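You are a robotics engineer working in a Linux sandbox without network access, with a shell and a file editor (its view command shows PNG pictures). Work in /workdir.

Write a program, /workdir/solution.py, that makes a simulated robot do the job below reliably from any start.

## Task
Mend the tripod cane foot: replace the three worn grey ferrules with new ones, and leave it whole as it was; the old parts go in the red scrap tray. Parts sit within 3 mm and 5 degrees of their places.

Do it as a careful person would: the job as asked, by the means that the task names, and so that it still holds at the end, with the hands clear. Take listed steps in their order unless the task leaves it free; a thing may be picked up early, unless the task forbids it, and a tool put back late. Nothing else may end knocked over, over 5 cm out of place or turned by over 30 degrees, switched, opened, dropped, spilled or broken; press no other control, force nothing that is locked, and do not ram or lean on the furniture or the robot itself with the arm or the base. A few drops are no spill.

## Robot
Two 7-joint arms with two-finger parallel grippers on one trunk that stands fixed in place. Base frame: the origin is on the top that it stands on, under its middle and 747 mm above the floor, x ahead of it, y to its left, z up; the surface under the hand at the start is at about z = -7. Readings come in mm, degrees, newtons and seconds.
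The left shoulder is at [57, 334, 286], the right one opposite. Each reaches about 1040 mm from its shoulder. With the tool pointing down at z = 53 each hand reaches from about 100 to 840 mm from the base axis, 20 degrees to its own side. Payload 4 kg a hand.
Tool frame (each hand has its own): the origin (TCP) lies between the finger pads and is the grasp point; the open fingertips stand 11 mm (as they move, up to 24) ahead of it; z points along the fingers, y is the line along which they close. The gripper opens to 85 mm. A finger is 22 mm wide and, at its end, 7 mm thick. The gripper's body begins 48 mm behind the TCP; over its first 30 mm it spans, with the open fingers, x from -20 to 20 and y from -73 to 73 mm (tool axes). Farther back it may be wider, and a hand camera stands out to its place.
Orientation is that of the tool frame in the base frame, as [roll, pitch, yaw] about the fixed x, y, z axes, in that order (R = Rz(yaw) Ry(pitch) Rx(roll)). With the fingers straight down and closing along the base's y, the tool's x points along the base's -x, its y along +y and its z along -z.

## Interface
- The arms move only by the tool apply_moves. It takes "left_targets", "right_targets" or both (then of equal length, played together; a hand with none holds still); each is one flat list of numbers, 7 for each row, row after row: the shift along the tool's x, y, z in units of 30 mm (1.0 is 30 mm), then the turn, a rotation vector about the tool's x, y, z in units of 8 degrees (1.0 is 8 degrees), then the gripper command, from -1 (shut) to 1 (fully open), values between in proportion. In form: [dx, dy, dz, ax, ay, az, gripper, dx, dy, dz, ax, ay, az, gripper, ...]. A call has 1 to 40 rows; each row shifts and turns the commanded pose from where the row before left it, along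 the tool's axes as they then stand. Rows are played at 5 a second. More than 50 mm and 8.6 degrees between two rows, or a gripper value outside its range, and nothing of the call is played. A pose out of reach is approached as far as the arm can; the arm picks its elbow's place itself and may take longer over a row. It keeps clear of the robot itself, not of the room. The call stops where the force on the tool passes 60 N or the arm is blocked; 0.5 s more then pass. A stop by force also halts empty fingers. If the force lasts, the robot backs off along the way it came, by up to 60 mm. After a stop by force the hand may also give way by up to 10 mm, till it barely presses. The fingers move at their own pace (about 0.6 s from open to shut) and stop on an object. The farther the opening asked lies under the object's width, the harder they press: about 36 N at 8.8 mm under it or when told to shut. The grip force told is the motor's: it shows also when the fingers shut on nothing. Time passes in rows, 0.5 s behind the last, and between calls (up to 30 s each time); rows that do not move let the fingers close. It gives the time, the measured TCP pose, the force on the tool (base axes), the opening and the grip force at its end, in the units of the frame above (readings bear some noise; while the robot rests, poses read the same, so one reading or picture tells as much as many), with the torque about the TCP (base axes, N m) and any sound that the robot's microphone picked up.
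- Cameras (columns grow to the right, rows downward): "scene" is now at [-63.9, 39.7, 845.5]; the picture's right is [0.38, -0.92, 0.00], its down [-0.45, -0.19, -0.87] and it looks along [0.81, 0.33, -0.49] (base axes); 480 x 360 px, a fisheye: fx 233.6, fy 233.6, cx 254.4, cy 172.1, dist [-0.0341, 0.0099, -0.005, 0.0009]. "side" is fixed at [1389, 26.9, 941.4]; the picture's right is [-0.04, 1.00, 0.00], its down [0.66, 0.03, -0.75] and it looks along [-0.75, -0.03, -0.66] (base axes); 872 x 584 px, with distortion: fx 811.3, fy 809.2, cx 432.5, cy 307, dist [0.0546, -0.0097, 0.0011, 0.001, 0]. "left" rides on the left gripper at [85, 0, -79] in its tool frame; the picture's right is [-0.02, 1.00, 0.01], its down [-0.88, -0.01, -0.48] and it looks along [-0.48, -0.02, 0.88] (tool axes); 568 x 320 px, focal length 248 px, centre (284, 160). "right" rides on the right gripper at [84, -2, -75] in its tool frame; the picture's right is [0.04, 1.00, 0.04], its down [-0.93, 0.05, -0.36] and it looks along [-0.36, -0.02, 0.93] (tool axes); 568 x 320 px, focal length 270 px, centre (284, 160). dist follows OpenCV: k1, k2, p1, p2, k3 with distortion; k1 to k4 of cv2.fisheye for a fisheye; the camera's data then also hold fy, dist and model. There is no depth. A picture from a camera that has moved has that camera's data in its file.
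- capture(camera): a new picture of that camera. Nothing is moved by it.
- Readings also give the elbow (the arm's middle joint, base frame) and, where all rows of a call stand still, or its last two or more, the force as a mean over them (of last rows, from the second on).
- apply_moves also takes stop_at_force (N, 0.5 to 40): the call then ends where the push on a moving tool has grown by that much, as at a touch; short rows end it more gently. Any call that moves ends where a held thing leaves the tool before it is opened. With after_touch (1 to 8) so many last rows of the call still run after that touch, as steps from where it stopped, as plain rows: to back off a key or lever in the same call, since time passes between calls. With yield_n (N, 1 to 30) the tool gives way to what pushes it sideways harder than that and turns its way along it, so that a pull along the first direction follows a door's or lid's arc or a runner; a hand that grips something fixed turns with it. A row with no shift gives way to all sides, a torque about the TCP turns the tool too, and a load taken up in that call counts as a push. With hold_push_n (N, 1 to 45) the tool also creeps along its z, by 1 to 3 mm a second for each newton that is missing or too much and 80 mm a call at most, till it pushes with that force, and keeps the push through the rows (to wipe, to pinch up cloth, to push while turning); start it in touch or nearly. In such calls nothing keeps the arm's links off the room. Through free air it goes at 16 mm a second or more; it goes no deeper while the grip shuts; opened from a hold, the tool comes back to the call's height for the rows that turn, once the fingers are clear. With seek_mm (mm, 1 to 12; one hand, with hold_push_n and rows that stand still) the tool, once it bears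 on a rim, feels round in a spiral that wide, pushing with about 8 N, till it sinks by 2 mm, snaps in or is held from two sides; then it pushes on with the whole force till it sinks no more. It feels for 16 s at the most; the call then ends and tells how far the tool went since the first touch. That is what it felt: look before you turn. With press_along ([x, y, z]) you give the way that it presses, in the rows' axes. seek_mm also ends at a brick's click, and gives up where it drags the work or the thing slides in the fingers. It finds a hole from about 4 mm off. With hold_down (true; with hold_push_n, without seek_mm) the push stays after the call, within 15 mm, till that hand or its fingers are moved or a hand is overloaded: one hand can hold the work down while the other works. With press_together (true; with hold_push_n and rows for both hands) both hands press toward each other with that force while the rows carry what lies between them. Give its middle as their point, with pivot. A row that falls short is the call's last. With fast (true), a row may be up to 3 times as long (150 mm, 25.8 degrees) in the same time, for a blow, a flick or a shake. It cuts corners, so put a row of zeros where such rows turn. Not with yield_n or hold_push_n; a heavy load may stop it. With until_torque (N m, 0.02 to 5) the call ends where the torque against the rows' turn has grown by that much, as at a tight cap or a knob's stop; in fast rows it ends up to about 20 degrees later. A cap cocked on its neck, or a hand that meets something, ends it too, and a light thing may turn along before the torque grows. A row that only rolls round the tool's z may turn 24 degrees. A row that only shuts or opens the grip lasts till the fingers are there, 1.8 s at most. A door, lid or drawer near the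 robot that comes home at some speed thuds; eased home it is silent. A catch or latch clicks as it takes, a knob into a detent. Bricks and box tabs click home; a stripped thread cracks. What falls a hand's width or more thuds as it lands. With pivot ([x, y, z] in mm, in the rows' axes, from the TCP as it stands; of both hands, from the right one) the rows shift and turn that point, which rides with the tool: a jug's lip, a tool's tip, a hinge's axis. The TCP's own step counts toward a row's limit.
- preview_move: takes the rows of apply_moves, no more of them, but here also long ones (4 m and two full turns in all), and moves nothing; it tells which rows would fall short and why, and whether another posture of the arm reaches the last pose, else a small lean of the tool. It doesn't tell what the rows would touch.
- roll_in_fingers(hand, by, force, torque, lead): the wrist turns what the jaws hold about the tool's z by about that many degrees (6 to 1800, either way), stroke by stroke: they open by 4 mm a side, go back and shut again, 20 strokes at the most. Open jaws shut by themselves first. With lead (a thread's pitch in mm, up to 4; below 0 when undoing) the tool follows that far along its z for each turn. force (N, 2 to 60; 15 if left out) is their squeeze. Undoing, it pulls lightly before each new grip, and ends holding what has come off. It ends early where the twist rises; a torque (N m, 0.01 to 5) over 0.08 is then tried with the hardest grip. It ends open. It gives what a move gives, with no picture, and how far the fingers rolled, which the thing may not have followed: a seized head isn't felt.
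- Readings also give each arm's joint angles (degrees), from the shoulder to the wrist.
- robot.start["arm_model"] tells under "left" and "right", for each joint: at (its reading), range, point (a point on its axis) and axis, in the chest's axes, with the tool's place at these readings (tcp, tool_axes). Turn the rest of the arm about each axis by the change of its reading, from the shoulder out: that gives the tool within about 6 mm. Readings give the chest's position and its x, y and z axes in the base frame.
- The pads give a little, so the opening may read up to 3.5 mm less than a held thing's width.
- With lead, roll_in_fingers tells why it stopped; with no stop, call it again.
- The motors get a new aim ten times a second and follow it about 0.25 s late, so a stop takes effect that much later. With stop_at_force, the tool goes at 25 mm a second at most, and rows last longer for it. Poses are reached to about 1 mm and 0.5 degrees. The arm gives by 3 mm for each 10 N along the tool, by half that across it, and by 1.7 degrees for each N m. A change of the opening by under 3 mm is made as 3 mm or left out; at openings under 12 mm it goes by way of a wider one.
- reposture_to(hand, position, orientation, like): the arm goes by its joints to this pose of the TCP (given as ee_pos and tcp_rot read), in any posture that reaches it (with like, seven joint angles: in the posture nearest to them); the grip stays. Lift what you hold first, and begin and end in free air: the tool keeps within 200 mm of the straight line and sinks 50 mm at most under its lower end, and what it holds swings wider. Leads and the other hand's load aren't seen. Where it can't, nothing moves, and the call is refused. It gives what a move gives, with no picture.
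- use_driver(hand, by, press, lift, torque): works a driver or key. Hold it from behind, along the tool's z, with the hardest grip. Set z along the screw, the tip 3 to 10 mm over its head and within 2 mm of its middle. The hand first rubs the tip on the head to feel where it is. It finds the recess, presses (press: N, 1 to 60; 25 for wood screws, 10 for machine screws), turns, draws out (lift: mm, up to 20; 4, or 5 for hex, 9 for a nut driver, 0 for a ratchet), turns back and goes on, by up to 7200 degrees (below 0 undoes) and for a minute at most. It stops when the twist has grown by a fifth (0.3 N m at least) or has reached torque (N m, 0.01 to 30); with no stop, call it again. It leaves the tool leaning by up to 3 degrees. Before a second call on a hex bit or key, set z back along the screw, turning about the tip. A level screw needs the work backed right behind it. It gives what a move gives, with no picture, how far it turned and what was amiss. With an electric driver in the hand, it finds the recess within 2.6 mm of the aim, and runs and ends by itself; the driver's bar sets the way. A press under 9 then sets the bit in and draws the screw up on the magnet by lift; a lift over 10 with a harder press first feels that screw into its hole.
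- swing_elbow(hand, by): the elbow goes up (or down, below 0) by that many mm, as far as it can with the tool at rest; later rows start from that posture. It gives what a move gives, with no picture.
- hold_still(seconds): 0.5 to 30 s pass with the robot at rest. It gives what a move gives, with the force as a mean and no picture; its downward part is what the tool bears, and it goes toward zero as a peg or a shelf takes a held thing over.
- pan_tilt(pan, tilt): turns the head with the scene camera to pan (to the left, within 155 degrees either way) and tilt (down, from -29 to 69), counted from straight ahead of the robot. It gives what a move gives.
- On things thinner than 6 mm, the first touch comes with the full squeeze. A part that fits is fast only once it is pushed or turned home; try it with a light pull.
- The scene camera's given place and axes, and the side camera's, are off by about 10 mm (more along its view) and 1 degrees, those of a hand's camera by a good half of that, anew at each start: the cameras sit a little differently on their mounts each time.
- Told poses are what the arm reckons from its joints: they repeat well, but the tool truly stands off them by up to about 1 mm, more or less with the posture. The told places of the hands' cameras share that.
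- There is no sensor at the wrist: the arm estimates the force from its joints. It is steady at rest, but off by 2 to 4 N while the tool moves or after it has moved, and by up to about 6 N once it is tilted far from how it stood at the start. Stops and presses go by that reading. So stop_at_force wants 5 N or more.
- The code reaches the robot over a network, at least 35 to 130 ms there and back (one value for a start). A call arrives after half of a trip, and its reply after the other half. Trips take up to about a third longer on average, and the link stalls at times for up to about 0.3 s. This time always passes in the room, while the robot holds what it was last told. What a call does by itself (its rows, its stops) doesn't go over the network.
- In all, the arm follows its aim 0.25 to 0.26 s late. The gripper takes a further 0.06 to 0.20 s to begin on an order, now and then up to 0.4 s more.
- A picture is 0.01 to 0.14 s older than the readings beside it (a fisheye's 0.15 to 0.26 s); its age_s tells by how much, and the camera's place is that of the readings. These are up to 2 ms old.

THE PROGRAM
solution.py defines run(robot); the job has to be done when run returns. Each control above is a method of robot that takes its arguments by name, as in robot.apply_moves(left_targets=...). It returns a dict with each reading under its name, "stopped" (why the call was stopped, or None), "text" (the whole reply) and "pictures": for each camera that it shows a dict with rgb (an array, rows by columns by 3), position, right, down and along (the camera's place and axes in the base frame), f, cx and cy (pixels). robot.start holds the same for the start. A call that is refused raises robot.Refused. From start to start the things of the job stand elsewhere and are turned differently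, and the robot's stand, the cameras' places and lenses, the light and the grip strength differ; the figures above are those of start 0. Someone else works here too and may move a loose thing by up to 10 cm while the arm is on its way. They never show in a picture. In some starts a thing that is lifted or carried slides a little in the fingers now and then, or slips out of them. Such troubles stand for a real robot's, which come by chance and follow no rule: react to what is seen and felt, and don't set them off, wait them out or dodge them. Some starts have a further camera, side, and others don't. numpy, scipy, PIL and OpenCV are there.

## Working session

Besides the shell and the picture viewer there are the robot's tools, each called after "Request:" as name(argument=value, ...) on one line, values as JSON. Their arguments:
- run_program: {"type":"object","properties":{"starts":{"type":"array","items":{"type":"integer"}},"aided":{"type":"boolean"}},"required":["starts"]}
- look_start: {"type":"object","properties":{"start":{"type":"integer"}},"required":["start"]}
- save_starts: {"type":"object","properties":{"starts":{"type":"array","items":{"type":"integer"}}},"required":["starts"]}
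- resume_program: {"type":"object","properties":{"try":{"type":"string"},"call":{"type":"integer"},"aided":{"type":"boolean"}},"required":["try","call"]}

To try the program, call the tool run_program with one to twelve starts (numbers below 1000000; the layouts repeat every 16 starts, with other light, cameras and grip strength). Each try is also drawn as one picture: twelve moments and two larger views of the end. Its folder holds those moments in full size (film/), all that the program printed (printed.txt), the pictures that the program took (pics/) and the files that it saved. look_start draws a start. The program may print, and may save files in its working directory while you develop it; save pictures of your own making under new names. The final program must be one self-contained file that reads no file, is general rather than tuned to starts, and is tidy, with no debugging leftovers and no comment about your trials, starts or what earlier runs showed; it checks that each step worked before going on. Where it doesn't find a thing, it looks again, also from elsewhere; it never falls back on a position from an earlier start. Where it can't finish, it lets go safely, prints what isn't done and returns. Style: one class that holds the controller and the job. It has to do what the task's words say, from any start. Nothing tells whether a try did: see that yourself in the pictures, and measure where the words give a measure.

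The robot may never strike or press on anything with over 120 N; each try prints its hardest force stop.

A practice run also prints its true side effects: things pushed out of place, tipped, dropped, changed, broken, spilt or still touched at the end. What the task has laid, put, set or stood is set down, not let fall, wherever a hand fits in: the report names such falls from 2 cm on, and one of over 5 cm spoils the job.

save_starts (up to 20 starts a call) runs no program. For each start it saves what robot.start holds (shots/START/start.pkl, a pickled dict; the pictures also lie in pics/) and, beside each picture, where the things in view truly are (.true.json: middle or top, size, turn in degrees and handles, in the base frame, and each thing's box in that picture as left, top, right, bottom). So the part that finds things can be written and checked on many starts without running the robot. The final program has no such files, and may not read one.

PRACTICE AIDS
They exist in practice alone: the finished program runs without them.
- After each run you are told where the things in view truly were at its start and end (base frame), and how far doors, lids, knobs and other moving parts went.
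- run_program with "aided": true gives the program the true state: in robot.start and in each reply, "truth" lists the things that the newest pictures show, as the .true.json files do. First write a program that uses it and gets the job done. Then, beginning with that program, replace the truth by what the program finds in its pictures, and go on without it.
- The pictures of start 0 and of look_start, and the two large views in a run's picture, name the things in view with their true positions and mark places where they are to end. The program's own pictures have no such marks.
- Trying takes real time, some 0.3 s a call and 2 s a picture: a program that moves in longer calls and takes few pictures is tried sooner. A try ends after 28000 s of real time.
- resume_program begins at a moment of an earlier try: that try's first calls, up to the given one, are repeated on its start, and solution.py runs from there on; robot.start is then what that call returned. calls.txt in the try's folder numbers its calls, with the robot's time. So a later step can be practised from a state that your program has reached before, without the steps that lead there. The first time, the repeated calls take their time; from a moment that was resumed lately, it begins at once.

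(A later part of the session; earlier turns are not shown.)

```bash
cd /workdir; ls; ls src runs; wc -l src/*.py; cat src/a_head.py src/b_ctrl.py
```

```text
arm.py
caps.py
e1.py
e2.py
e3.py
e4.py
e5.py
e6.py
e7.py
e8.py
grid.py
last.sh
lay.py
lib.py
m0.png
m1.png
m2.png
mos.py
ov.py
pics
runs
shots
sl.py
solution.py
src
start0
summ.py
runs:
002_start14
003_start0
005_start14
006_start0
007_start14
008_start14
009_start14
010_start14
011_start14
012_start14
013_start14
014_start1
014_start10
014_start12
014_start4
014_start5
014_start9
015_start1600
015_start1601
015_start1602
015_start1603
015_start1606
015_start1607
015_start1608
015_start1611
015_start1612
015_start1613
016_start1603

src:
a_head.py
b_ctrl.py
c_plan.py
d_aid.py
d_see.py
e_job.py
mkres.py
off.py
t_plan.py
x1.py
z_dev.py
   87 src/a_head.py
  134 src/b_ctrl.py
  229 src/c_plan.py
   72 src/d_aid.py
  107 src/d_see.py
  170 src/e_job.py
    5 src/mkres.py
   21 src/off.py
   26 src/t_plan.py
   12 src/x1.py
   41 src/z_dev.py
  904 total
"""Replace the three worn ferrules of a tripod cane foot, using both arms and their hand cameras.

Lengths are in mm, angles in degrees, forces in newtons. A tool pose is (position, rotation matrix).
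A ferrule's pose is (middle of its tread, unit axis from its mouth to its tread).
"""
import itertools

import cv2
import numpy as np
from scipy import ndimage, optimize
from scipy.spatial.distance import cdist
from scipy.spatial.transform import Rotation

UP = np.array([0.0, 0.0, 1.0])
LEVEL = np.array([1.0, 1.0, 0.0])
HANDS = ("left", "right")
OTHER = {"left": "right", "right": "left"}
SIDE = {"left": 1, "right": -1}

# The robot.
SHOULDER = {hand: np.array([57.0, 334.0 * SIDE[hand], 286.0]) for hand in HANDS}
UPPER_ARM, FOREARM, WRIST = 421.0, 314.0, 310.0
SWIVEL = 65.0  # elbows swung out this far leave the shoulder motors most force to pull with
FEASIBLE = 30.0  # highest cost of a plan that may be carried out

# The work. Depths count down from the tread of a fitted ferrule.
HEIGHT, HEAD, NECK = 37.0, 17.0, 13.0  # a ferrule's length and its two radii
LEG_CIRCLE, TUBE, DISC = 95.0, 8.0, 49.0  # radii
LEG_END_DEPTH, TUBE_DEPTH, DISC_DEPTH, BOARD_DEPTH = 11.0, 64.0, 73.0, 107.0
BOARD_THICKNESS = 10.0
TRAY_HALF, TRAY_RIM, TRAY_FLOOR = np.array([85.0, 60.0]), 30.0, 4.0


class Setback(Exception):
    """A step did not work; the job looks at how things stand and tries again."""


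def unit(v):
    return v / np.maximum(np.linalg.norm(v, axis=-1, keepdims=True), 1e-9)


def dot(a, b):
    return np.sum(a * b, axis=-1)


def over(x):
    return np.maximum(x, 0.0)


def wrap(angle):
    return (angle + 180.0) % 360.0 - 180.0


def azimuth(v):
    return np.degrees(np.arctan2(v[..., 1], v[..., 0]))


def heading(angle):
    a = np.radians(angle)
    return np.stack([np.cos(a), np.sin(a), 0 * a], axis=-1)


def orient(camera_side, lean=0.0, roll=0.0):
    """Tool pointing down with its camera toward an azimuth; a positive lean tips the wrist away from it."""
    return Rotation.from_euler("ZXY", [camera_side, roll, -lean], degrees=True).as_matrix() * [1, -1, -1]


def frame(axis):
    """A rotation that takes z to the axis and keeps y level."""
    return Rotation.from_euler("ZY", [np.arctan2(axis[1], axis[0]), np.arccos(np.clip(axis[2], -1, 1))]).as_matrix()


class FerruleSwap:
    def __init__(self, robot):
        self.robot = robot
        self.now = robot.start
        self.opening = {hand: robot.start[hand + "_grip_width"] for hand in HANDS}
        self.held = {hand: None for hand in HANDS}  # pose of the held ferrule in the tool frame
        self.hub = self.yaw = None  # middle of the three treads, azimuth of the first leg
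        self.wears = ["worn"] * 3  # each leg: worn, bare, loose or fast
        self.tray = None  # middle of its floor, azimuth of its long side
        self.spares, self.scrap = [], []
        self.mount, self.mount_error = {}, {hand: np.zeros(6) for hand in HANDS}
        for hand in HANDS:
            (p, R), (place, axes) = self.pose(hand), self.told_camera(robot.start["pictures"][hand])
            self.mount[hand] = R.T @ (place - p), R.T @ axes

    # ------------------------------------------------------------------ moving

    def pose(self, hand):
        turn = Rotation.from_euler("xyz", self.now[hand + "_tcp_rot"], degrees=True)
        return np.array(self.now[hand + "_ee_pos"], float), turn.as_matrix()

    def force(self, hand):
        return np.array(self.now[hand + "_contact_force"], float)

    def width(self, hand):
        return self.now[hand + "_grip_width"]

    def heard(self, sound):
        return any(line.startswith("heard") and sound in line for line in self.now["text"].splitlines())

    def path(self, hand, goals, step, least=1):
        """Poses from the present one through the goals, turning the way that the last joint allows."""
        def split(p, R, roll):
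            normal = np.cross(-UP, R[:, 2])
            swing = unit(normal) * np.arctan2(np.linalg.norm(normal), -R[2, 2])
            side = azimuth(Rotation.from_rotvec(-swing).apply(R[:, 0]))
            return np.r_[p, np.degrees(swing), wrap(side - roll) + roll]

        poses = [self.pose(hand)]
        a = split(*poses[0], -SIDE[hand] * self.now[hand + "_joint angles"][6])
        for p, R in goals:
            b = split(p, R, self.posture(hand, p, R)[3])
            n = int(np.ceil(max(least, np.linalg.norm((b - a)[:3]) / step, np.linalg.norm((b - a)[3:]) / min(8, 3 + step / 9))))
            for c in np.linspace(a, b, n + 1)[1:]:
                poses.append((c[:3], Rotation.from_rotvec(c[3:6], degrees=True).as_matrix() @ orient(c[6])))
            a = b
        return poses

    def rows(self, hand, poses):
        grip = np.clip(self.opening[hand] / 42.5 - 1, -1, 1)
        rows = [np.r_[Ra.T @ (b - a) / 30, Rotation.from_matrix(Ra.T @ Rb).as_rotvec(degrees=True) / 8, grip]
                for (a, Ra), (b, Rb) in zip(poses, poses[1:])]
        return np.concatenate(rows).tolist()

    def play(self, paths, **options):
        """Play the hands' paths together. Returns why they were stopped, if they were."""
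        rows = {hand + "_targets": self.rows(hand, poses) for hand, poses in paths.items()}
        for i in range(0, len(next(iter(rows.values()))), 7 * 40):
            self.now = self.robot.apply_moves(**{key: r[i:i + 7 * 40] for key, r in rows.items()}, **options)
            if self.now["stopped"]:
                break
        return self.now["stopped"]

    def move(self, hand, *goals, step=35.0):
        """Move through free air."""
        stopped = self.play({hand: self.path(hand, goals, step)})
        if stopped:
            raise Setback(stopped)
        if np.linalg.norm(self.pose(hand)[0] - goals[-1][0]) > 8:
            raise Setback(f"the {hand} hand fell short of its goal")

    def feel(self, hand, goal, force=6.0):
        """Move slowly. Returns whether something was touched on the way."""
        return bool(self.play({hand: self.path(hand, [goal], 2.5)}, stop_at_force=force))

    def nudge(self, shifts):
        """Shift the aims of hands that are under load by a few millimetres."""
        paths = {}
        for hand, shift in shifts.items():
            p, R = self.pose(hand)
            paths[hand] = [(p + shift * part, R) for part in np.linspace(0, 1, 4)]
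        return self.play(paths)

    def yield_to(self, hand, rest, push=0.0):
        """The shift that brings a hand's load toward a downward push and nothing sideways."""
        return np.clip((self.force(hand) - rest - push * UP) * [0.15, 0.15, 0.4], -12, 12)

    def grip(self, hand, opening):
        self.opening[hand] = opening
        self.play({hand: [self.pose(hand)] * 3})
        return self.width(hand)

    def swivel(self, hand):
        """How far the elbow is swung out from its highest place."""
        p, R = self.pose(hand)
        line = unit(p - WRIST * R[:, 2] - SHOULDER[hand])
        outward, upper = unit(np.cross(UP, line)), self.now[hand + "_elbow"] - SHOULDER[hand]
        return SIDE[hand] * np.degrees(np.arctan2(upper @ outward, upper @ np.cross(line, outward)))

    def settle_elbow(self, hand, slack):
        if self.swivel(hand) > 8 and abs(self.swivel(hand) - SWIVEL) > slack:
            by = self.posture(hand, *self.pose(hand))[0][2] - self.now[hand + "_elbow"][2]
            if abs(by) > 10:
                self.now = self.robot.swing_elbow(hand=hand, by=float(by))

    def clear_height(self):
        return 220.0 if self.hub is None else self.hub[2] + 65

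    def backed_off(self, pose, by=None):
        """A pose on the line of approach to another: so far back, or else clear above the work."""
        p, R = pose
        back = unit(UP - R[:, 2])
        return p + back * (over(self.clear_height() - p[2]) / back[2] if by is None else by), R

    def travel(self, hand, goal):
        """Up, across and down to a pose. Turning draws the elbow in, so wide turns are made in parts."""
        way = [self.backed_off(self.pose(hand)), self.backed_off(goal), goal]
        for _ in range(6):
            poses = self.path(hand, way, 35)
            turned = np.degrees(Rotation.from_matrix([R @ poses[0][1].T for _, R in poses]).magnitude())
            if turned.max() < self.swivel(hand) - 10 or turned.max() < 40:
                break
            self.move(hand, *poses[1:np.argmax(turned >= max(35, self.swivel(hand) - 25)) + 1], step=40)
            self.settle_elbow(hand, 15)
            way[0] = self.pose(hand)
        self.move(hand, *way)
        self.settle_elbow(hand, 22)

    def rest_pose(self, hand):
        return np.array([470.0, 370.0 * SIDE[hand], 270.0]), orient(-20 * SIDE[hand], 20)

    def park(self, hand):
        """Take a hand to its place beside the work, with the elbow out."""
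        p, R = self.rest_pose(hand)
        if self.hub is not None and self.swivel(hand) > 8 and np.linalg.norm(self.pose(hand)[0] - p) > 10:
            self.travel(hand, (p, R))
        angles = self.joint_angles(hand, p, R)
        if np.linalg.norm(self.pose(hand)[0] - p) > 10 or np.abs(angles - self.now[hand + "_joint angles"]).max() > 70:
            here, turn = self.backed_off(self.pose(hand))
            if here[2] < p[2] - 30:
                self.move(hand, (here, turn), (here * LEVEL + (p[2] - 30) * UP, turn))
            self.now = self.robot.reposture_to(hand=hand, position=p.tolist(), like=angles.tolist(),
                                               orientation=Rotation.from_matrix(R).as_euler("xyz", True).tolist())

    def enter(self, hand, goal):
        """Bring one hand over the work, with the other out of its way."""
        self.park(OTHER[hand])
        self.travel(hand, goal)
```

```bash
cd /workdir; cat src/c_plan.py
```

```text
    # ------------------------------------------------------------------ planning

    @staticmethod
    def posture(hand, p, R):
        """Elbow, wrist, and the wrist's bend and roll, for one tool pose or many."""
        wrist = p - WRIST * R[..., 2]
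        line = unit(wrist - SHOULDER[hand])
        span = np.linalg.norm(wrist - SHOULDER[hand], axis=-1, keepdims=True)
        along = np.minimum((UPPER_ARM ** 2 + span ** 2 - FOREARM ** 2) / (2 * span), UPPER_ARM - 1)
        outward = unit(np.cross(UP, line))
        swivel = np.radians(SWIVEL * SIDE[hand])
        bulge = np.cos(swivel) * np.cross(line, outward) + np.sin(swivel) * outward
        elbow = SHOULDER[hand] + along * line + np.sqrt(UPPER_ARM ** 2 - along ** 2) * bulge
        forearm = np.einsum("...i,...ij->...j", unit(wrist - elbow), R)
        return elbow, wrist, np.degrees(np.arccos(forearm[..., 2])), azimuth(forearm)

    def joint_angles(self, hand, p, R):
        """The seven joint angles of that posture."""
        elbow, wrist, bend, roll = self.posture(hand, p, R)
        upper, fore = unit(elbow - SHOULDER[hand]), unit(wrist - elbow)
        hinges = np.cross(UP, upper), np.cross(upper, fore), np.cross(fore, R[:, 2])
        twists = [SIDE[hand] * np.degrees(np.arctan2(np.cross(a, b) @ link, a @ b))
                  for a, b, link in zip(hinges, hinges[1:], (upper, fore))]
        return np.array([-SIDE[hand] * azimuth(upper), np.degrees(np.arccos(upper[2])), twists[0],
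                         np.degrees(np.arccos(upper @ fore)), twists[1], bend, -SIDE[hand] * roll])

    def strain(self, hand, p, R):
        """Cost of poses near the arm's limits."""
        _, wrist, bend, roll = self.posture(hand, p, R)
        span = np.linalg.norm(wrist - SHOULDER[hand], axis=-1)
        excess = [(span - 640) / 15, (340 - span) / 12, (bend - 98) / 3, (35 - bend) / 5, (abs(roll) - 115) / 9]
        return sum(over(x) ** 2 for x in excess)

    def strength(self, hand, p, R):
        """The upward pull that the joints' torque limits leave beside the arm's own weight."""
        shoulder = SHOULDER[hand]
        elbow, wrist, _, _ = self.posture(hand, p, R)
        upper, fore = elbow - shoulder, wrist - elbow
        weights = [(22.8, shoulder + 0.51 * upper), (15.8, elbow + 0.58 * fore), (21.9, wrist + 0.44 * (p - wrist))]
        joints = [(shoulder, np.cross(UP, upper), 39e3, 0), (shoulder, upper, 39e3, 1),
                  (elbow, np.cross(upper, fore), 39e3, 1), (elbow, fore, 9e3, 2),
                  (wrist, np.cross(fore, p - wrist), 9e3, 2)]
        pulls = []
        for point, axis, limit, first in joints:
            arm = np.cross(UP, unit(axis))
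            lever = dot(p - point, arm)
            own = sum(weight * dot(centre - point, arm) for weight, centre in weights[first:])
            pulls.append((limit - own * np.sign(lever)) / np.maximum(abs(lever), 1.0))
        return np.min(pulls, axis=0)

    @staticmethod
    def fingertip(opening):
        return 24 - 13 * (max(opening, 0) / 85) ** 2.7

    def body(self, hand, p, R, opening):
        """Balls (x, y, z, radius) that cover the hand and forearm at each pose; the fingertips come first."""
        tip, y = self.fingertip(opening), opening / 2
        knuckle = 42 + opening / 8
        half = [(x, y + 4, tip - z, 4.5) for z in (4, 14) for x in (-7, 7)]
        half += [(x, y + 7, tip - 28, 8) for x in (-4, 4)] + [(0, y + 16, -22, 16), (0, y / 2 + 33, -45, 21)]
        half += [(0, knuckle, -72, 23), (0, 15, -70, 24), (58, 27, -153, 25)]
        balls = [(x, s * y, z, r) for x, y, z, r in half for s in (-1, 1)]
        balls += [(81, 0, -98, 21), (62, 0, -122, 20), (-38, 0, -98, 24), (-38, 0, -110, 23)]
        balls += [(0, 0, z, 46) for z in (-118, -150, -185, -220, -255)] + [(0, 0, -WRIST, 75)]
        balls = np.array(balls, float)
        elbow, wrist, _, _ = self.posture(hand, p, R)
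        forearm = np.stack([wrist + part * (elbow - wrist) for part in (0.3, 0.6, 0.9)], axis=1)
        centres = np.concatenate([p[:, None] + np.einsum("nij,kj->nki", R, balls[:, :3]), forearm], axis=1)
        return np.dstack([centres, np.tile(np.r_[balls[:, 3], 55, 55, 55], (len(p), 1))])

    @staticmethod
    def gap(bodies, balls):
        apart = cdist(bodies[..., :3].reshape(-1, 3), balls[:, :3]) - balls[:, 3]
        return (apart.min(axis=1).reshape(bodies.shape[:2]) - bodies[..., 3]).min(axis=1)

    @staticmethod
    def tightness(gap):
        return over(16 - gap) ** 2 / 20 + 8 * over(2 - gap)

    def board(self):
        return self.hub[2] - BOARD_DEPTH

    def spoke(self, leg):
        return heading(self.yaw + 120.0 * leg)

    def tread(self, leg):
        return self.hub + LEG_CIRCLE * self.spoke(leg)

    def in_tray(self, along, across):
        middle, angle = self.tray
        return middle + along * heading(angle) + across * heading(angle + 90)

    def obstacles(self, but=None):
        """Balls that cover the things on the board, without the ferrule or leg whose tread is at `but`."""
        def other(tread):
            return but is None or np.linalg.norm(tread - but) > 20

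        balls = [(*self.hub + r * heading(a) - (DISC_DEPTH + 16) * UP, 18)
                 for r, n in ((20, 5), (46, 14)) for a in np.arange(n) * 360 / n]
        for leg in range(3):
            tread = self.tread(leg)
            if other(tread):
                balls += [(*tread - TUBE_DEPTH * UP - r * self.spoke(leg), 10) for r in range(8, 70, 14)]
                balls += [(*tread - depth * UP, 10) for depth in range(17, 60, 13)]
                if self.wears[leg] != "bare":
                    balls += [(*tread - 8 * UP, 19), (*tread - 27 * UP, 16)]
        for tread, axis in self.spares + self.scrap:
            if other(tread):
                balls += [(*tread - 9 * axis, 19), (*tread - 27 * axis, 16)]
        long, short = TRAY_HALF - 2
        rim = [(a, s * short) for a in np.linspace(-long, long, 18) for s in (-1, 1)]
        rim += [(s * long, b) for b in np.linspace(-short, short, 13) for s in (-1, 1)]
        balls += [(*self.in_tray(a, b) + (TRAY_RIM - TRAY_FLOOR - 4) * UP, 5) for a, b in rim]
        beyond = azimuth(self.tray[0] - self.hub)  # what stands beyond the tray is taken to be tall
        balls += [(*self.tray[0] + 135 * heading(beyond) + b * heading(beyond + 90) + z * UP, 32)
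                  for b in range(-160, 161, 32) for z in (35, 80)]
        return np.array(balls)

    def hold(self, lean, ferrule):
        """Where in the tool frame to hold a ferrule, by the angle between the tool and its axis."""
        axis = np.array([np.sin(np.radians(lean)), 0, -np.cos(np.radians(lean))])
        if ferrule[1][2] > 0.7:
            return (3 if ferrule[0][2] > self.hub[2] - 20 else 8) * UP + 6 * axis, axis
        return 15 * UP + (7 if ferrule[1][2] > -0.7 else 27) * axis, axis

    @staticmethod
    def spins(held, ferrule, step=15):
        """The tool poses round a ferrule's axis that put the held pose onto it."""
        spin = Rotation.from_rotvec(np.outer(np.arange(0, 360, step), UP), degrees=True).as_matrix()
        R = frame(ferrule[1]) @ spin @ frame(held[1]).T
        return ferrule[0] - R @ held[0], R

    def rate(self, hand, held, ferrule, opening):
        """Those poses and what each costs in reach and in clearance, on the way in as well."""
        p, R = self.spins(held, ferrule)
        cost = self.strain(hand, p, R) + over(0.93 + R[:, 2, 2]) * 8
        tread, axis = ferrule
        across = np.sqrt(over(1 - axis[2] ** 2))
        floor = min(self.board() + TRAY_FLOOR, tread[2] - HEAD * across, tread[2] - HEIGHT * axis[2] - NECK * across)
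        near = cost < FEASIBLE
        if near.any():
            bodies, balls = self.body(hand, p[near], R[near], opening), self.obstacles(tread)
            back = np.pad(unit(UP - R[near, :, 2]), ((0, 0), (0, 1)))[:, None]
            gap = np.min([self.gap(bodies + by * back, balls) for by in (0, 30, 65)], axis=0)
            low = bodies[..., 2] - bodies[..., 3]
            gap = np.minimum(gap, low[:, 12:].min(axis=1) - self.board())
            cost[near] += self.tightness(gap) + 10 * over(floor + 1 - low[:, :12].min(axis=1))
        return p, R, cost

    def best(self, hand, held, ferrules, opening=50):
        """The cheapest (cost, tool pose, ferrule pose) for a held pose and a choice of places."""
        choices = []
        for ferrule in ferrules:
            p, R, cost = self.rate(hand, held, ferrule, opening)
            cost += abs(self.posture(hand, p, R)[3]) / 400
            i = np.argmin(cost)
            choices.append((cost[i], (p[i], R[i]), ferrule))
        return min(choices, key=lambda choice: choice[0])

    def plan_carry(self, ferrule, places):
        """The cheapest (cost, hand, lean, grasp pose) to take a ferrule to one of the places."""
        tilt = np.degrees(np.arccos(np.clip(ferrule[1][2], -1, 1)))
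        plans = [(np.inf, None, None, None)]
        for hand, lean in itertools.product(HANDS, range(-170, 181, 10)):
            if abs(abs(lean) - tilt) < 56:
                held = self.hold(lean, ferrule)
                cost, grasp, _ = self.best(hand, held, [ferrule])
                cost += abs(lean - 20) / 50
                if cost < min(plan[0] for plan in plans):
                    plans.append((cost + self.best(hand, held, places)[0], hand, lean, grasp))
        return min(plans, key=lambda plan: plan[0])

    def tray_places(self, axis=UP):
        """Free places in the tray for a ferrule that rests with its axis so."""
        places = [self.resting(self.in_tray(a, b), axis) for a in (-48, 0, 48) for b in (-14, 14)]
        room = [min([np.linalg.norm(self.middle(place) - self.middle(old)) for old in self.scrap] + [46])
                for place in places]
        return [place for place, free in zip(places, room) if free == max(room)]

    @staticmethod
    def middle(ferrule):
        return ferrule[0] - HEIGHT / 2 * ferrule[1]

    @staticmethod
    def resting(ground, axis):
        """The pose of a ferrule with that axis whose middle is over a point of the ground it rests on."""
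        across, rise = np.sqrt(over(1 - axis[2] ** 2)), HEIGHT / 2 * axis[2]
        return ground + max(NECK * across + rise, HEAD * across - rise) * UP + HEIGHT / 2 * axis, axis

    def tube_holds(self, leg):
        """Poses that grip the level part of a leg, and their own costs."""
        holds = []
        for turn, lean, roll, inset in itertools.product((0, 180), range(10, 51, 8), (-10, 0, 10), (25, 31)):
            R = orient(azimuth(self.spoke(leg)) + turn, -lean if turn else lean, roll)
            p = self.tread(leg) - inset * self.spoke(leg) - TUBE_DEPTH * UP - (17.5 + lean / 10) * R[:, 2]
            holds.append((p, R, abs(roll) / 4 + (inset - 25) / 6 + abs(lean - 30) / 20))
        return [np.array(x) for x in zip(*holds)]

    def disc_holds(self, leg):
        """Poses that set the shut fingertips on the disc, opposite a leg, and their own costs."""
        holds = []
        for side, lean in itertools.product(range(0, 360, 15), (-30, -20, -10, 10, 20, 30)):
            R = orient(side, lean)
            corner = R @ [-10 * np.sign(lean), 0, 24]
            holds.append((self.hub - 27 * self.spoke(leg) - DISC_DEPTH * UP - corner, R, abs(lean) / 20))
        return [np.array(x) for x in zip(*holds)]

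    def plan_pair(self, leg, pulling):
        """The hand to work on a leg's ferrule, its lean and turn, and the pose in which the other holds the foot."""
        ferrule = (self.tread(leg), UP)
        hp, hR, own = self.tube_holds(leg) if pulling else self.disc_holds(leg)
        plans = []
        for hand in HANDS:
            holders = self.body(OTHER[hand], hp, hR, 30 if pulling else 0)
            held_cost = own + self.strain(OTHER[hand], hp, hR)
            held_cost += self.tightness(self.gap(holders[:, 12:], self.obstacles(ferrule[0])))
            for lean in range(-40, 51, 10):
                held = self.hold(lean, ferrule)
                p, R, cost = self.rate(hand, held, ferrule, 50)
                if pulling:
                    cost += over(62 - self.strength(hand, p, R)) ** 2 / 15
                    cost += self.best(hand, held, self.tray_places())[0] / 2
                for i in np.argsort(cost)[:10]:
                    worker = self.body(hand, p[i:i + 1], R[i:i + 1], 50)[0]
                    total = cost[i] + (lean < 0) + held_cost + self.tightness(self.gap(holders, worker) - 4)
                    j = np.argmin(total)
                    plans.append((total[j], hand, held, R[i], (hp[j], hR[j])))
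        return min(plans, key=lambda plan: plan[0])
```

```bash
cd /workdir; cat src/d_aid.py src/d_see.py src/e_job.py
```

```text
    # aided perception (development only)
    def mount(self, hand):
        pic = self.robot.start["pictures"][hand]
        p = np.array(self.robot.start[hand + "_ee_pos"]); R = Rotation.from_euler("xyz", self.robot.start[hand + "_tcp_rot"], degrees=True).as_matrix()
        return R.T @ (pic["position"] - p), R.T @ np.array([pic["right"], pic["down"], pic["along"]]).T

    def view_pose(self, hand, point, distance, R):
        place, axes = self.mount(hand)
        return point - R @ (place + distance * axes @ unit(np.array([0, -0.22, 1]))), R

    def look(self, hand, point, distance, turn=0.0, lean=20.0):
        side = azimuth(point - SHOULDER[hand]) - 15 * SIDE[hand]
        poses = [self.view_pose(hand, point, distance, orient(side + turn * (1 - more / 50), lean + more)) for more in range(0, 31, 5)]
        self.enter(hand, poses[int(np.argmin([self.strain(hand, *pose) + 2 * i for i, pose in enumerate(poses)]))])
        return self.see(hand)

    def see(self, hand):
        o = self.robot.capture(camera=hand)
        pic = dict(o["pictures"][hand]); pic["truth"] = o.get("truth"); pic["hand"] = hand
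        return pic

    def true_ferrules(self, pics, kind):
        out = {}
        for pic in pics:
            for t in pic["truth"]:
                if t["name"].startswith(kind) and "ferrule" in t["name"]:
                    out[tuple(t["centre"])] = (np.array(t["centre"]) + 18.6 * UP, UP)
        return list(out.values())

    def refind(self, pics, ferrule, kind):
        near = [f for f in self.true_ferrules(pics, kind) if np.linalg.norm(f[0] - ferrule[0]) < 15]
        return near[0] if near else None

    def in_hand(self, hand, kind):
        p, R = self.pose(hand)
        f = self.refind([self.see(hand)], (p + R @ self.held[hand][0], UP), kind)
        if f is None:
            self.held[hand] = None
            raise Setback("the ferrule is not in the fingers")
        self.held[hand] = R.T @ (f[0] - p), self.held[hand][1]

    def survey(self):
        for hand in HANDS:
            self.park(hand)
        pics = [self.look(hand, np.array([520.0, 150.0 * SIDE[hand], 0]), 440) for hand in HANDS]
        W = np.array([f[0] for f in self.true_ferrules(pics, "worn")])
        self.hub = W.mean(0); self.yaw = azimuth(W[np.argmin(W[:, 0])] - self.hub)
        for hand in HANDS[::-1]:
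            for turn, lean, distance in ((-70, 20, 290), (0, 15, 250), (0, 50, 250), (70, 20, 290)):
                pics.append(self.look(hand, self.hub, distance, turn, lean))
        pics += [self.look("left", self.hub + [x, 170, -BOARD_DEPTH], 380) for x in (-100, 100)]
        self.spares = self.true_ferrules(pics, "new")
        self.find_tray(pics[1])

    def find_tray(self, pic):
        t = [t for t in pic["truth"] if t["name"] == "scrap"][0]
        self.tray = (np.array(t["top"]), t["yaw"] + 90)

    def locate_foot(self, pic):
        F = [f[0] for f in self.true_ferrules([pic], "") if abs(f[0][2] - self.hub[2]) < 6]
        pairs = [(leg, f) for leg in range(3) for f in F if np.linalg.norm(f - self.tread(leg)) < 40]
        if len(pairs) < 2:
            raise Setback("foot not seen")
        x = optimize.least_squares(lambda x: np.concatenate([(x[:2] + LEG_CIRCLE * heading(x[2] + 120 * leg)[:2] - f[:2]) for leg, f in pairs]), np.r_[self.hub[:2], self.yaw]).x
        self.hub = np.r_[x[:2], self.hub[2]]; self.yaw = x[2]

    def take_stock(self):
        pics = [self.look("left", self.hub + [x, 120, -BOARD_DEPTH], 420) for x in (-100, 100)]
        self.spares = [f for f in self.true_ferrules(pics, "new") if f[0][2] < self.hub[2] - 40]
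        self.locate_foot(self.look("left", self.hub, 270))
        self.look("right", self.hub, 300)

    # ------------------------------------------------------------------ seeing

    @staticmethod
    def told_camera(picture):
        return np.array(picture["position"], float), np.array([picture[k] for k in ("right", "down", "along")]).T

    def camera(self, view):
        """Place and axes of a picture's camera, corrected for how it really sits on its bracket."""
        place, axes = self.told_camera(view)
        error = self.mount_error[view["hand"]]
        return place + axes @ error[:3], axes @ Rotation.from_rotvec(error[3:], degrees=True).as_matrix()

    def project(self, view, points):
        place, axes = self.camera(view)
        q = (points - place) @ axes
        return q[..., :2] / np.maximum(q[..., 2:], 1.0) * view["f"] + [view["cx"], view["cy"]]

    def sample(self, view, points):
        """The colours seen toward a 2-D array of points, and which of them are in plain view."""
        at = self.project(view, points).astype(np.float32)
        return cv2.remap(view["rgb"], at, None, cv2.INTER_LINEAR), cv2.remap(view["free"], at, None, 0) > 0

    @staticmethod
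    def grid(middle, reach, pitch):
        x, y = np.meshgrid(*[np.arange(-reach, reach + pitch / 2, pitch)] * 2, indexing="ij")
        return middle + np.dstack([x, y, 0 * x])

    def see(self, hand):
        """A picture from a hand's camera, with a mask of what its fingers leave free."""
        view = dict(self.robot.capture(camera=hand)["pictures"][hand], hand=hand)
        view["rgb"] = cv2.GaussianBlur(np.asarray(view["rgb"], np.float32), (0, 0), 0.6)
        view["free"] = np.pad(np.ones(np.subtract(view["rgb"].shape[:2], 4), np.uint8), 2)
        p, R = self.pose(hand)
        y, tip = self.width(hand) / 2, self.fingertip(self.width(hand)) + 2
        for side, part in itertools.product((-1, 1), ([(y - 1, tip), (y + 10, tip), (y - 1, -20), (y + 19, -15)],
                                                      [(y - 1, -18), (y + 32, -14), (78, -58), (8, -58)])):
            corners = np.array([(x, side * b, z) for b, z in part for x in ((-12, 12) if z > 0 else (-19, 19))])
            cv2.fillConvexPoly(view["free"], cv2.convexHull(self.project(view, p + corners @ R.T).astype(np.int32)), 0)
        return view

    def view_pose(self, hand, point, distance, R):
        """The tool pose that shows a point in the middle of the picture's free part."""
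        place, axes = self.mount[hand]
        ahead = unit(unit(24 * UP - place) + unit(axes @ [0, -0.6, 1]))
        return point - R @ (place + distance * ahead), R

    def look(self, hand, point, distance, turn=0.0, lean=20.0):
        """Take a picture of a point, with the tool as near to that turn and lean as the arm likes."""
        side = azimuth(point - SHOULDER[hand]) - 15 * SIDE[hand] + turn
        choices = []
        for aside, more in itertools.product(range(-45, 46, 15), range(-20, 31, 5)):
            p, R = self.view_pose(hand, point, distance, orient(side + aside, lean + more))
            p += over(self.clear_height() - p[2]) * UP
            choices.append((self.strain(hand, p, R) + abs(aside) / 5 + abs(more) / 2, (p, R)))
        self.enter(hand, min(choices, key=lambda choice: choice[0])[1])
        return self.see(hand)

    def spots(self, view, middle, reach, pitch):
        """Where the light, dark-rimmed spot of a worn tread shows at the height of `middle`, best first."""
        ground = self.grid(middle, reach, pitch)
        colours, free = self.sample(view, ground)
        radius = np.linalg.norm(self.grid(0, 9, pitch), axis=2)
        pattern = np.interp(radius, [4.4, 5.1, 6.0, 6.7], [1, -0.6, -0.6, 0]).astype(np.float32)
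        pattern = cv2.GaussianBlur(pattern, (0, 0), 0.9 * np.linalg.norm(view["position"] - middle) / view["f"] / pitch)
        match = np.pad(cv2.matchTemplate(colours.mean(axis=2), pattern, cv2.TM_CCOEFF_NORMED), len(pattern) // 2)
        free = ndimage.minimum_filter(free, len(pattern) * 3 // 4)
        found = []
        for i, j in np.argwhere((match == ndimage.maximum_filter(match, len(pattern))) & (match > 0.68) & free):
            lines = match[i - 1:i + 2, j], match[i, j - 1:j + 2]
            finer = [(c - a) / max(4 * b - 2 * a - 2 * c, 1e-6) for a, b, c in lines]
            found.append((match[i, j], ground[i, j] + pitch * np.r_[finer, 0]))
        return [spot for _, spot in sorted(found, key=lambda pair: -pair[0])[:15]]

    def three_spots(self, view, middle, reach):
        """The three worn treads of the foot, in counter-clockwise order from the one nearest the robot."""
        for trio in itertools.combinations(self.spots(view, middle, reach, 1.0), 3):
            sides = np.linalg.norm(trio - np.roll(trio, 1, axis=0), axis=1) / (LEG_CIRCLE * 3 ** 0.5)
            if abs(sides.mean() - 1) < 0.14 and np.ptp(sides) < 0.05:
                trio = sorted(trio, key=lambda spot: azimuth(spot - np.mean(trio, axis=0)))
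                return np.roll(trio, -np.argmin([spot[0] for spot in trio]), axis=0)
        return None

    def calibrate(self, views):
        """Find the foot and the cameras' true seats together, from the worn spots in many pictures."""
        marks = []
        for view in views:
            found = {leg: self.spots(view, self.tread(leg), 36, 0.5) for leg in range(3)}
            legs = [leg for leg in found if found[leg]]
            if len(legs) > 1:
                marks.append((view, legs, self.project(view, np.array([found[leg][0] for leg in legs]))))
        if any(sum(view["hand"] == hand for view, _, _ in marks) < 3 for hand in HANDS):
            raise Setback("the worn ferrules were not seen from enough sides")

        def misfit(x):
            self.hub, self.yaw = x[:3], x[3]
            self.mount_error = {"left": x[4:10], "right": x[10:16]}
            off = [x[4:16] / np.tile(np.repeat([5.0, 0.7], 3), 2), x[16:] / 0.4]
            for (view, legs, pixels), sway in zip(marks, x[16:].reshape(-1, 3)):
                off.append((self.project(view, sway + [self.tread(leg) for leg in legs]) - pixels).ravel() / 0.2)
            return np.concatenate(off)

        first = np.r_[self.hub, self.yaw, np.zeros(12 + 3 * len(marks))]
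        off = misfit(optimize.least_squares(misfit, first, loss="soft_l1", f_scale=2.0).x)
        if np.median(abs(off)) > 2:
            raise Setback("the pictures of the foot do not agree")
        return off, marks

    # ------------------------------------------------------------------ the job

    def aim_at(self, hand, ferrule, held, R, kind):
        """Close in on a ferrule, looking on the way, until it is between the open fingers."""
        self.opening[hand] = 50
        for back in (None, 45):
            pose = self.backed_off((ferrule[0] - R @ held[0], R), back)
            if back is None:
                self.travel(hand, pose)
            else:
                self.move(hand, pose)
            ferrule = self.refind([self.see(hand)], ferrule, kind)
            if ferrule is None:
                raise Setback(f"a {kind} ferrule is not where it was")
        grasp = ferrule[0] - R @ held[0], R
        self.move(hand, self.backed_off(grasp, 35))
        if self.feel(hand, grasp, 8):
            raise Setback(f"the fingers met something beside a {kind} ferrule")
        self.move(hand, grasp)

    def let_go(self, hand, opening=50):
        self.grip(hand, opening)
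        self.held[hand] = None
        self.move(hand, self.backed_off(self.pose(hand), 40), step=15)

    def unload(self, rest):
        """Ease the hands until they bear no more than they did at rest."""
        for _ in range(7):
            if all(np.linalg.norm(self.force(hand) - rest[hand]) < 5 for hand in rest):
                break
            self.nudge({hand: self.yield_to(hand, rest[hand]) for hand in rest})

    def pull_off(self, leg):
        """One hand holds the leg, the other draws its ferrule off. Returns that hand."""
        _, hand, held, R, hold = self.plan_pair(leg, pulling=True)
        helper = OTHER[hand]
        self.opening[helper] = 34
        self.enter(helper, self.backed_off(hold, 30))
        if self.feel(helper, hold, 8):
            raise Setback("the fingers met something beside the leg")
        self.move(helper, hold)
        rest = {helper: self.force(helper)}
        if abs(self.grip(helper, 0) - 2 * TUBE) > 3:
            raise Setback("the leg is not between the fingers")
        self.aim_at(hand, (self.tread(leg), UP), held, R, "worn")
        self.settle_elbow(hand, 15)
        free = self.force(hand)
        if abs(self.grip(hand, 0) - 2 * HEAD) > 4:
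            raise Setback("the worn ferrule is not between the fingers")
        start, anchor = self.pose(hand)[0], self.pose(helper)[0]
        for _ in range(16):
            lift = self.yield_to(hand, free) * LEVEL + 3.5 * UP
            stopped = self.nudge({hand: lift, helper: anchor - self.pose(helper)[0] - 2.5 * UP})
            risen = (self.pose(hand)[0] - start - self.pose(helper)[0] + anchor)[2]
            if stopped or self.heard("pop") or risen > 12 or (free - self.force(hand))[2] > 54:
                break
        if not (self.heard("pop") or risen > 12) or self.width(hand) < 2 * NECK - 4:
            self.unload({**rest, hand: free})
            raise Setback("the worn ferrule did not come off")
        self.wears[leg], self.held[hand] = "bare", held
        self.unload(rest)
        self.move(hand, (self.pose(hand)[0] * LEVEL + (start[2] + 45) * UP, R), step=8)
        self.move(hand, self.backed_off(self.pose(hand), 50))
        self.let_go(helper, 34)
        self.park(helper)
        return hand

    def set_down(self, hand, places):
        cost, pose, place = self.best(hand, self.held[hand], places)
        self.enter(hand, self.backed_off(pose, 60))
        self.see(hand)
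        self.move(hand, (pose[0] + 12 * UP, pose[1]), step=15)
        self.feel(hand, (pose[0] - 8 * UP, pose[1]), 5)
        self.let_go(hand, 46)
        return place

    def discard(self, hand):
        self.find_tray(self.look(hand, self.tray[0], 330, lean=25))
        self.scrap.append(self.set_down(hand, self.tray_places()))
        self.see(hand)

    def slide_on(self, leg):
        plans = [self.plan_carry(spare, [(self.tread(leg), UP)]) for spare in self.spares]
        i = int(np.argmin([plan[0] for plan in plans]))
        _, hand, lean, (_, R) = plans[i]
        held = self.hold(lean, self.spares[i])
        self.park(OTHER[hand])
        self.aim_at(hand, self.spares[i], held, R, "new")
        self.grip(hand, 30.5)
        self.held[hand] = held
        self.spares.pop(i)
        self.see(hand)
        self.move(hand, (self.pose(hand)[0] + 10 * UP, R), self.backed_off(self.pose(hand), 60), step=15)
        self.in_hand(hand, "new")
        R = self.best(hand, held, [(self.tread(leg), UP)])[1][1]
        self.travel(hand, self.view_pose(hand, self.hub, 270, R))
        self.locate_foot(self.see(hand))
        self.travel(hand, self.view_pose(hand, self.tread(leg), 170, R))
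        self.see(hand)
        for _ in range(2):
            self.move(hand, (self.tread(leg) + 34 * UP - R @ self.held[hand][0], R), step=15)
            self.in_hand(hand, "new")
        self.move(hand, (self.tread(leg) + 30 * UP - R @ self.held[hand][0], R))
        for h in (22, 14, 1):
            self.feel(hand, (self.tread(leg) + h * UP - R @ self.held[hand][0], R))
        if self.width(hand) < 2 * HEAD - 1.2:
            raise Setback("the new ferrule missed the leg")
        self.wears[leg] = "loose"
        self.let_go(hand)

    def press_home(self, leg):
        """One hand keeps the foot from tipping, the other pushes the ferrule home and tries it with a pull."""
        _, hand, held, R, hold = self.plan_pair(leg, pulling=False)
        helper = OTHER[hand]
        self.opening[helper] = 0
        self.enter(helper, (hold[0] + 12 * UP, hold[1]))
        rest = {helper: self.force(helper)}
        if not self.feel(helper, (hold[0] - 10 * UP, hold[1])):
            raise Setback("the foot's disc was not felt")
        self.nudge({helper: self.yield_to(helper, rest[helper], 20)})
        self.aim_at(hand, (self.tread(leg), UP), held, R, "new")
        rest[hand] = self.force(hand)
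        if self.grip(hand, 0) < 2 * HEAD - 3:
            raise Setback("the new ferrule is not on the leg")
        home = False
        for _ in range(16):
            push = (self.force(hand) - rest[hand])[2]
            if home or push > 50:
                break
            if self.nudge({hand: self.yield_to(hand, rest[hand]) * LEVEL - 3.5 * UP,
                           helper: self.yield_to(helper, rest[helper], max(20, 10 + 0.7 * push))}):
                break
            home = self.heard("snap")
        for _ in range(4):
            self.nudge({hand: self.yield_to(hand, rest[hand], -4), helper: self.yield_to(helper, rest[helper], 25)})
        self.unload(rest)
        self.let_go(hand)
        self.park(hand)
        self.move(helper, self.backed_off(self.pose(helper)))
        self.wears[leg] = "fast"
        self.locate_foot(self.look(helper, self.hub, 270))

    def run(self):
        self.survey()
        for _ in range(3):
            try:
                for leg in range(3):
                    if self.wears[leg] == "worn":
                        self.discard(self.pull_off(leg))
                    if self.wears[leg] == "bare":
                        self.slide_on(leg)
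                    if self.wears[leg] == "loose":
                        self.press_home(leg)
                break
            except Setback as e:
                print("SETBACK", e)
                for hand in HANDS:
                    self.see(hand)
                    self.let_go(hand)
                for hand in HANDS:
                    self.park(hand)
                self.take_stock()
                if "where it was" not in str(e):
                    break
        for hand in HANDS:
            self.park(hand)


def run(robot):
    FerruleSwap(robot).run()
```

```bash
cd /workdir; cat src/z_dev.py src/off.py src/mkres.py caps.py sl.py
```

```text
# ---- development wrapper: logs calls and pictures
import pickle, sys, time, traceback
class Spy:
    def __init__(s, robot):
        s.r = robot; s.start = robot.start; s.Refused = robot.Refused; s.log = open("log.txt", "w"); s.n = 0; s.job = None; s.caps = []
    def where(s):
        f = sys._getframe(2); names = []
        while f:
            if f.f_code.co_name not in ("run", "play", "call", "<module>") and "self" in f.f_locals and f.f_locals["self"] is s.job and f.f_code.co_name[0] != "<": names.append(f.f_code.co_name)
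            f = f.f_back
        return "/".join(names[::-1])
    def __getattr__(s, name):
        def call(**kw):
            w = s.where(); s.n += 1
            try:
                o = getattr(s.r, name)(**kw)
            except s.Refused as e:
                print(s.n, w, "REFUSED", e, file=s.log, flush=True); raise
            j = s.job
            if name == "capture":
                h = kw["camera"]; pic = dict(o["pictures"][h]); pic["rgb"] = cv2.imencode(".png", pic["rgb"])[1]
                pickle.dump(dict(n=s.n, where=w, hand=h, pic=pic, truth=o.get("truth"), now={k: v for k, v in j.now.items() if k not in ("pictures", "truth", "arm_model")},
                                 state={k: v for k, v in vars(j).items() if k not in ("robot", "now")}), open(f"cap_{s.n:03d}.pkl", "wb"))
                tr = [(t["name"][0], *map(int, t["centre"]), t["tilt"]) for t in o.get("truth") or [] if "ferrule" in t["name"] and (t["centre"][2] > 40 or t["tilt"] > 3)]
                print(s.n, w, h, tr or "", file=s.log, flush=True)
                return o
            hands = [h for h in HANDS if h + "_targets" in kw or kw.get("hand") == h]
            extra = [l for l in o["text"].split("\n") if not l.startswith(("left_", "right_", "clock", "chest", "head ", "stop")) and "joints allow" not in l]
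            r = lambda v, d=0: " ".join(f"{x:.{d}f}" for x in v)
            print(s.n, f"t{o['clock']:.0f}", w, " | ".join(f"{h[0]} p {r(o[h+'_ee_pos'],1)} r {r(o[h+'_tcp_rot'])} F {r(o[h+'_contact_force'])} w {o[h+'_grip_width']} {o[h+'_gripper_force']:.0f}"
                  + (f" q {r(o[h+'_joint angles'])} de {o[h+'_elbow'][2]-j.posture(h, np.array(o[h+'_ee_pos']), Rotation.from_euler('xyz', o[h+'_tcp_rot'], degrees=True).as_matrix())[0][2]:.0f}" if "travel" in w or "park" in w or "elbow" in w else "") for h in hands), (o["stopped"] or "").split(";")[0].replace("the force on the tool changed by as much as was asked","touch"), extra or "", file=s.log, flush=True)
            return o
        return call
def run(robot):
    spy = Spy(robot); job = FerruleSwap(spy); spy.job = job; t = time.process_time()
    import builtins
    globals()["print"] = lambda *a, **k: builtins.print(*a, **k) if "file" in k else (builtins.print(spy.n, *a), builtins.print("####", *a, file=spy.log, flush=True))
    job.run()
    print("end", job.wears, "cpu", round(time.process_time() - t))
# offline harness on recorded captures
import sys,time,pickle,glob,os; sys.path.insert(0,'/workdir')
exec(''.join(open('/workdir/src/'+f).read() for f in('a_head.py','b_ctrl.py','c_plan.py','d_see.py')))
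from caps import caps,mosaic
np.set_printoptions(suppress=True,linewidth=200,precision=2)
class Fake: start=pickle.load(open('/workdir/shots/14/start.pkl','rb'))
def view(j,c):
    j.now=c['now']; j.robot.capture=lambda camera:{'pictures':{camera:c['pic']}}; j.held=dict(c['state']['held']); return j.see(c['hand'])
def true(c,kind=''): return [t for t in c['truth'] if 'ferrule' in t['name'] and t['name'].startswith(kind)]
def calibrated(d,verbose=False):
    C=caps(d); j=FerruleSwap(Fake()); V=[view(j,c) for c in C if c['where'].startswith('survey')]
    if os.path.exists(d+'/cal.pkl') and not verbose:
        j.hub,j.yaw,j.mount_error=pickle.load(open(d+'/cal.pkl','rb')); return j,C,V
    T=[j.three_spots(v,np.array([520.,0,112]),300) for v in V[:2]]; t=[t for t in T if t is not None][0]
    j.hub=t.mean(0); j.yaw=azimuth(t[0]-j.hub); r=j.calibrate(V)
    pickle.dump((j.hub,j.yaw,j.mount_error),open(d+'/cal.pkl','wb'))
    if verbose:
        off,marks=r; W=np.array([t['centre'] for t in true(C[3],'worn')]); n=12+3*len(marks)
        print(d[-9:],[t is not None for t in T],''.join(str(len(m[1])) for m in marks),'err',j.hub-W.mean(0)-18.7*UP,'sway %.2f px %.2f'%(off[12:n].std()*.4,off[n:].std()*.2),*j.mount_error.values())
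    return j,C,V
RUNS=[d for d in sorted(glob.glob('/workdir/runs/01[345]*')) if len(glob.glob(d+'/cap*'))>20]
# mkres.py capfile experiment.py parts... : builds solution.py that restores the state of a capture and runs exp(job)
import sys,pickle,base64
c=pickle.load(open(sys.argv[1],'rb')); st={k:v for k,v in c['state'].items() if k not in ('views',)}
src=''.join(open(f).read() for f in sys.argv[3:])+open('z_dev.py').read().replace("    job.run()","    vars(job).update(pickle.loads(__import__('base64').b64decode(STATE))); spy.n = %d; exp(job)"%(c['n']-1))
open('../solution.py','w').write(src+'\nSTATE=%r\n'%base64.b64encode(pickle.dumps(st))+open(sys.argv[2]).read())
import pickle,glob,numpy as np,cv2
from scipy.spatial.transform import Rotation as Rot
def load(f):
    c=pickle.load(open(f,'rb')); c['pic']['rgb']=cv2.imdecode(c['pic']['rgb'],1); c['file']=f; h=c['hand']
    c['p']=np.array(c['now'][h+'_ee_pos']); c['R']=Rot.from_euler('xyz',c['now'][h+'_tcp_rot'],degrees=True).as_matrix(); return c
def caps(d): return [load(f) for f in sorted(glob.glob(d+'/cap_*.pkl'))]
def mosaic(ims,cols,name='/workdir/m0.png',gamma=.8):
    H=max(i.shape[0] for i in ims); W=max(i.shape[1] for i in ims)
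    ims=[np.pad(i,((0,H-i.shape[0]),(0,W-i.shape[1]),(0,0))) for i in ims]; ims+=[ims[0]*0]*(-len(ims)%cols)
    im=np.vstack([np.hstack(ims[i:i+cols]) for i in range(0,len(ims),cols)])
    cv2.imwrite(name,(255*(im[...,::-1]/255.)**gamma).astype('u1'))
# short summary of run logs:  sl.py 015
import sys,glob,re
for d in sorted(glob.glob(f'/workdir/runs/{sys.argv[1]}*')):
    L=open(d+'/log.txt').read().split('\n'); o=[]
    for i,l in enumerate(L):
        F=lambda l:[int(x) for x in re.findall(r'F \S+ \S+ (\S+)',l)]
        if 'heard: pop' in l: o.append(f'pop{-min(F(L[i-1]) or [0])}')
        elif 'heard: snap' in l: o.append(f'snap{max(F(l))}')
        elif l.startswith('####'): o.append('\n   '+l[:170])
        elif 'REFUSED' in l or re.search(r"\[['\"]",l) or ('stopped' in l and 'touch' not in l):
            o.append('\n   '+' '.join(l.split()[:3])+' '+re.sub(r'.*? w [\d.]+ \d+( q [-\d ]+de -?\d+)?(?=[^|]*$)','',l)[:150])
    g=re.findall(r'w 3[34]\.\d (\d+)',' '.join(l for l in L if 'pull_off/grip' in l))
    print(d.split('/')[-1],'grip',g[:1],' '.join(o))
```

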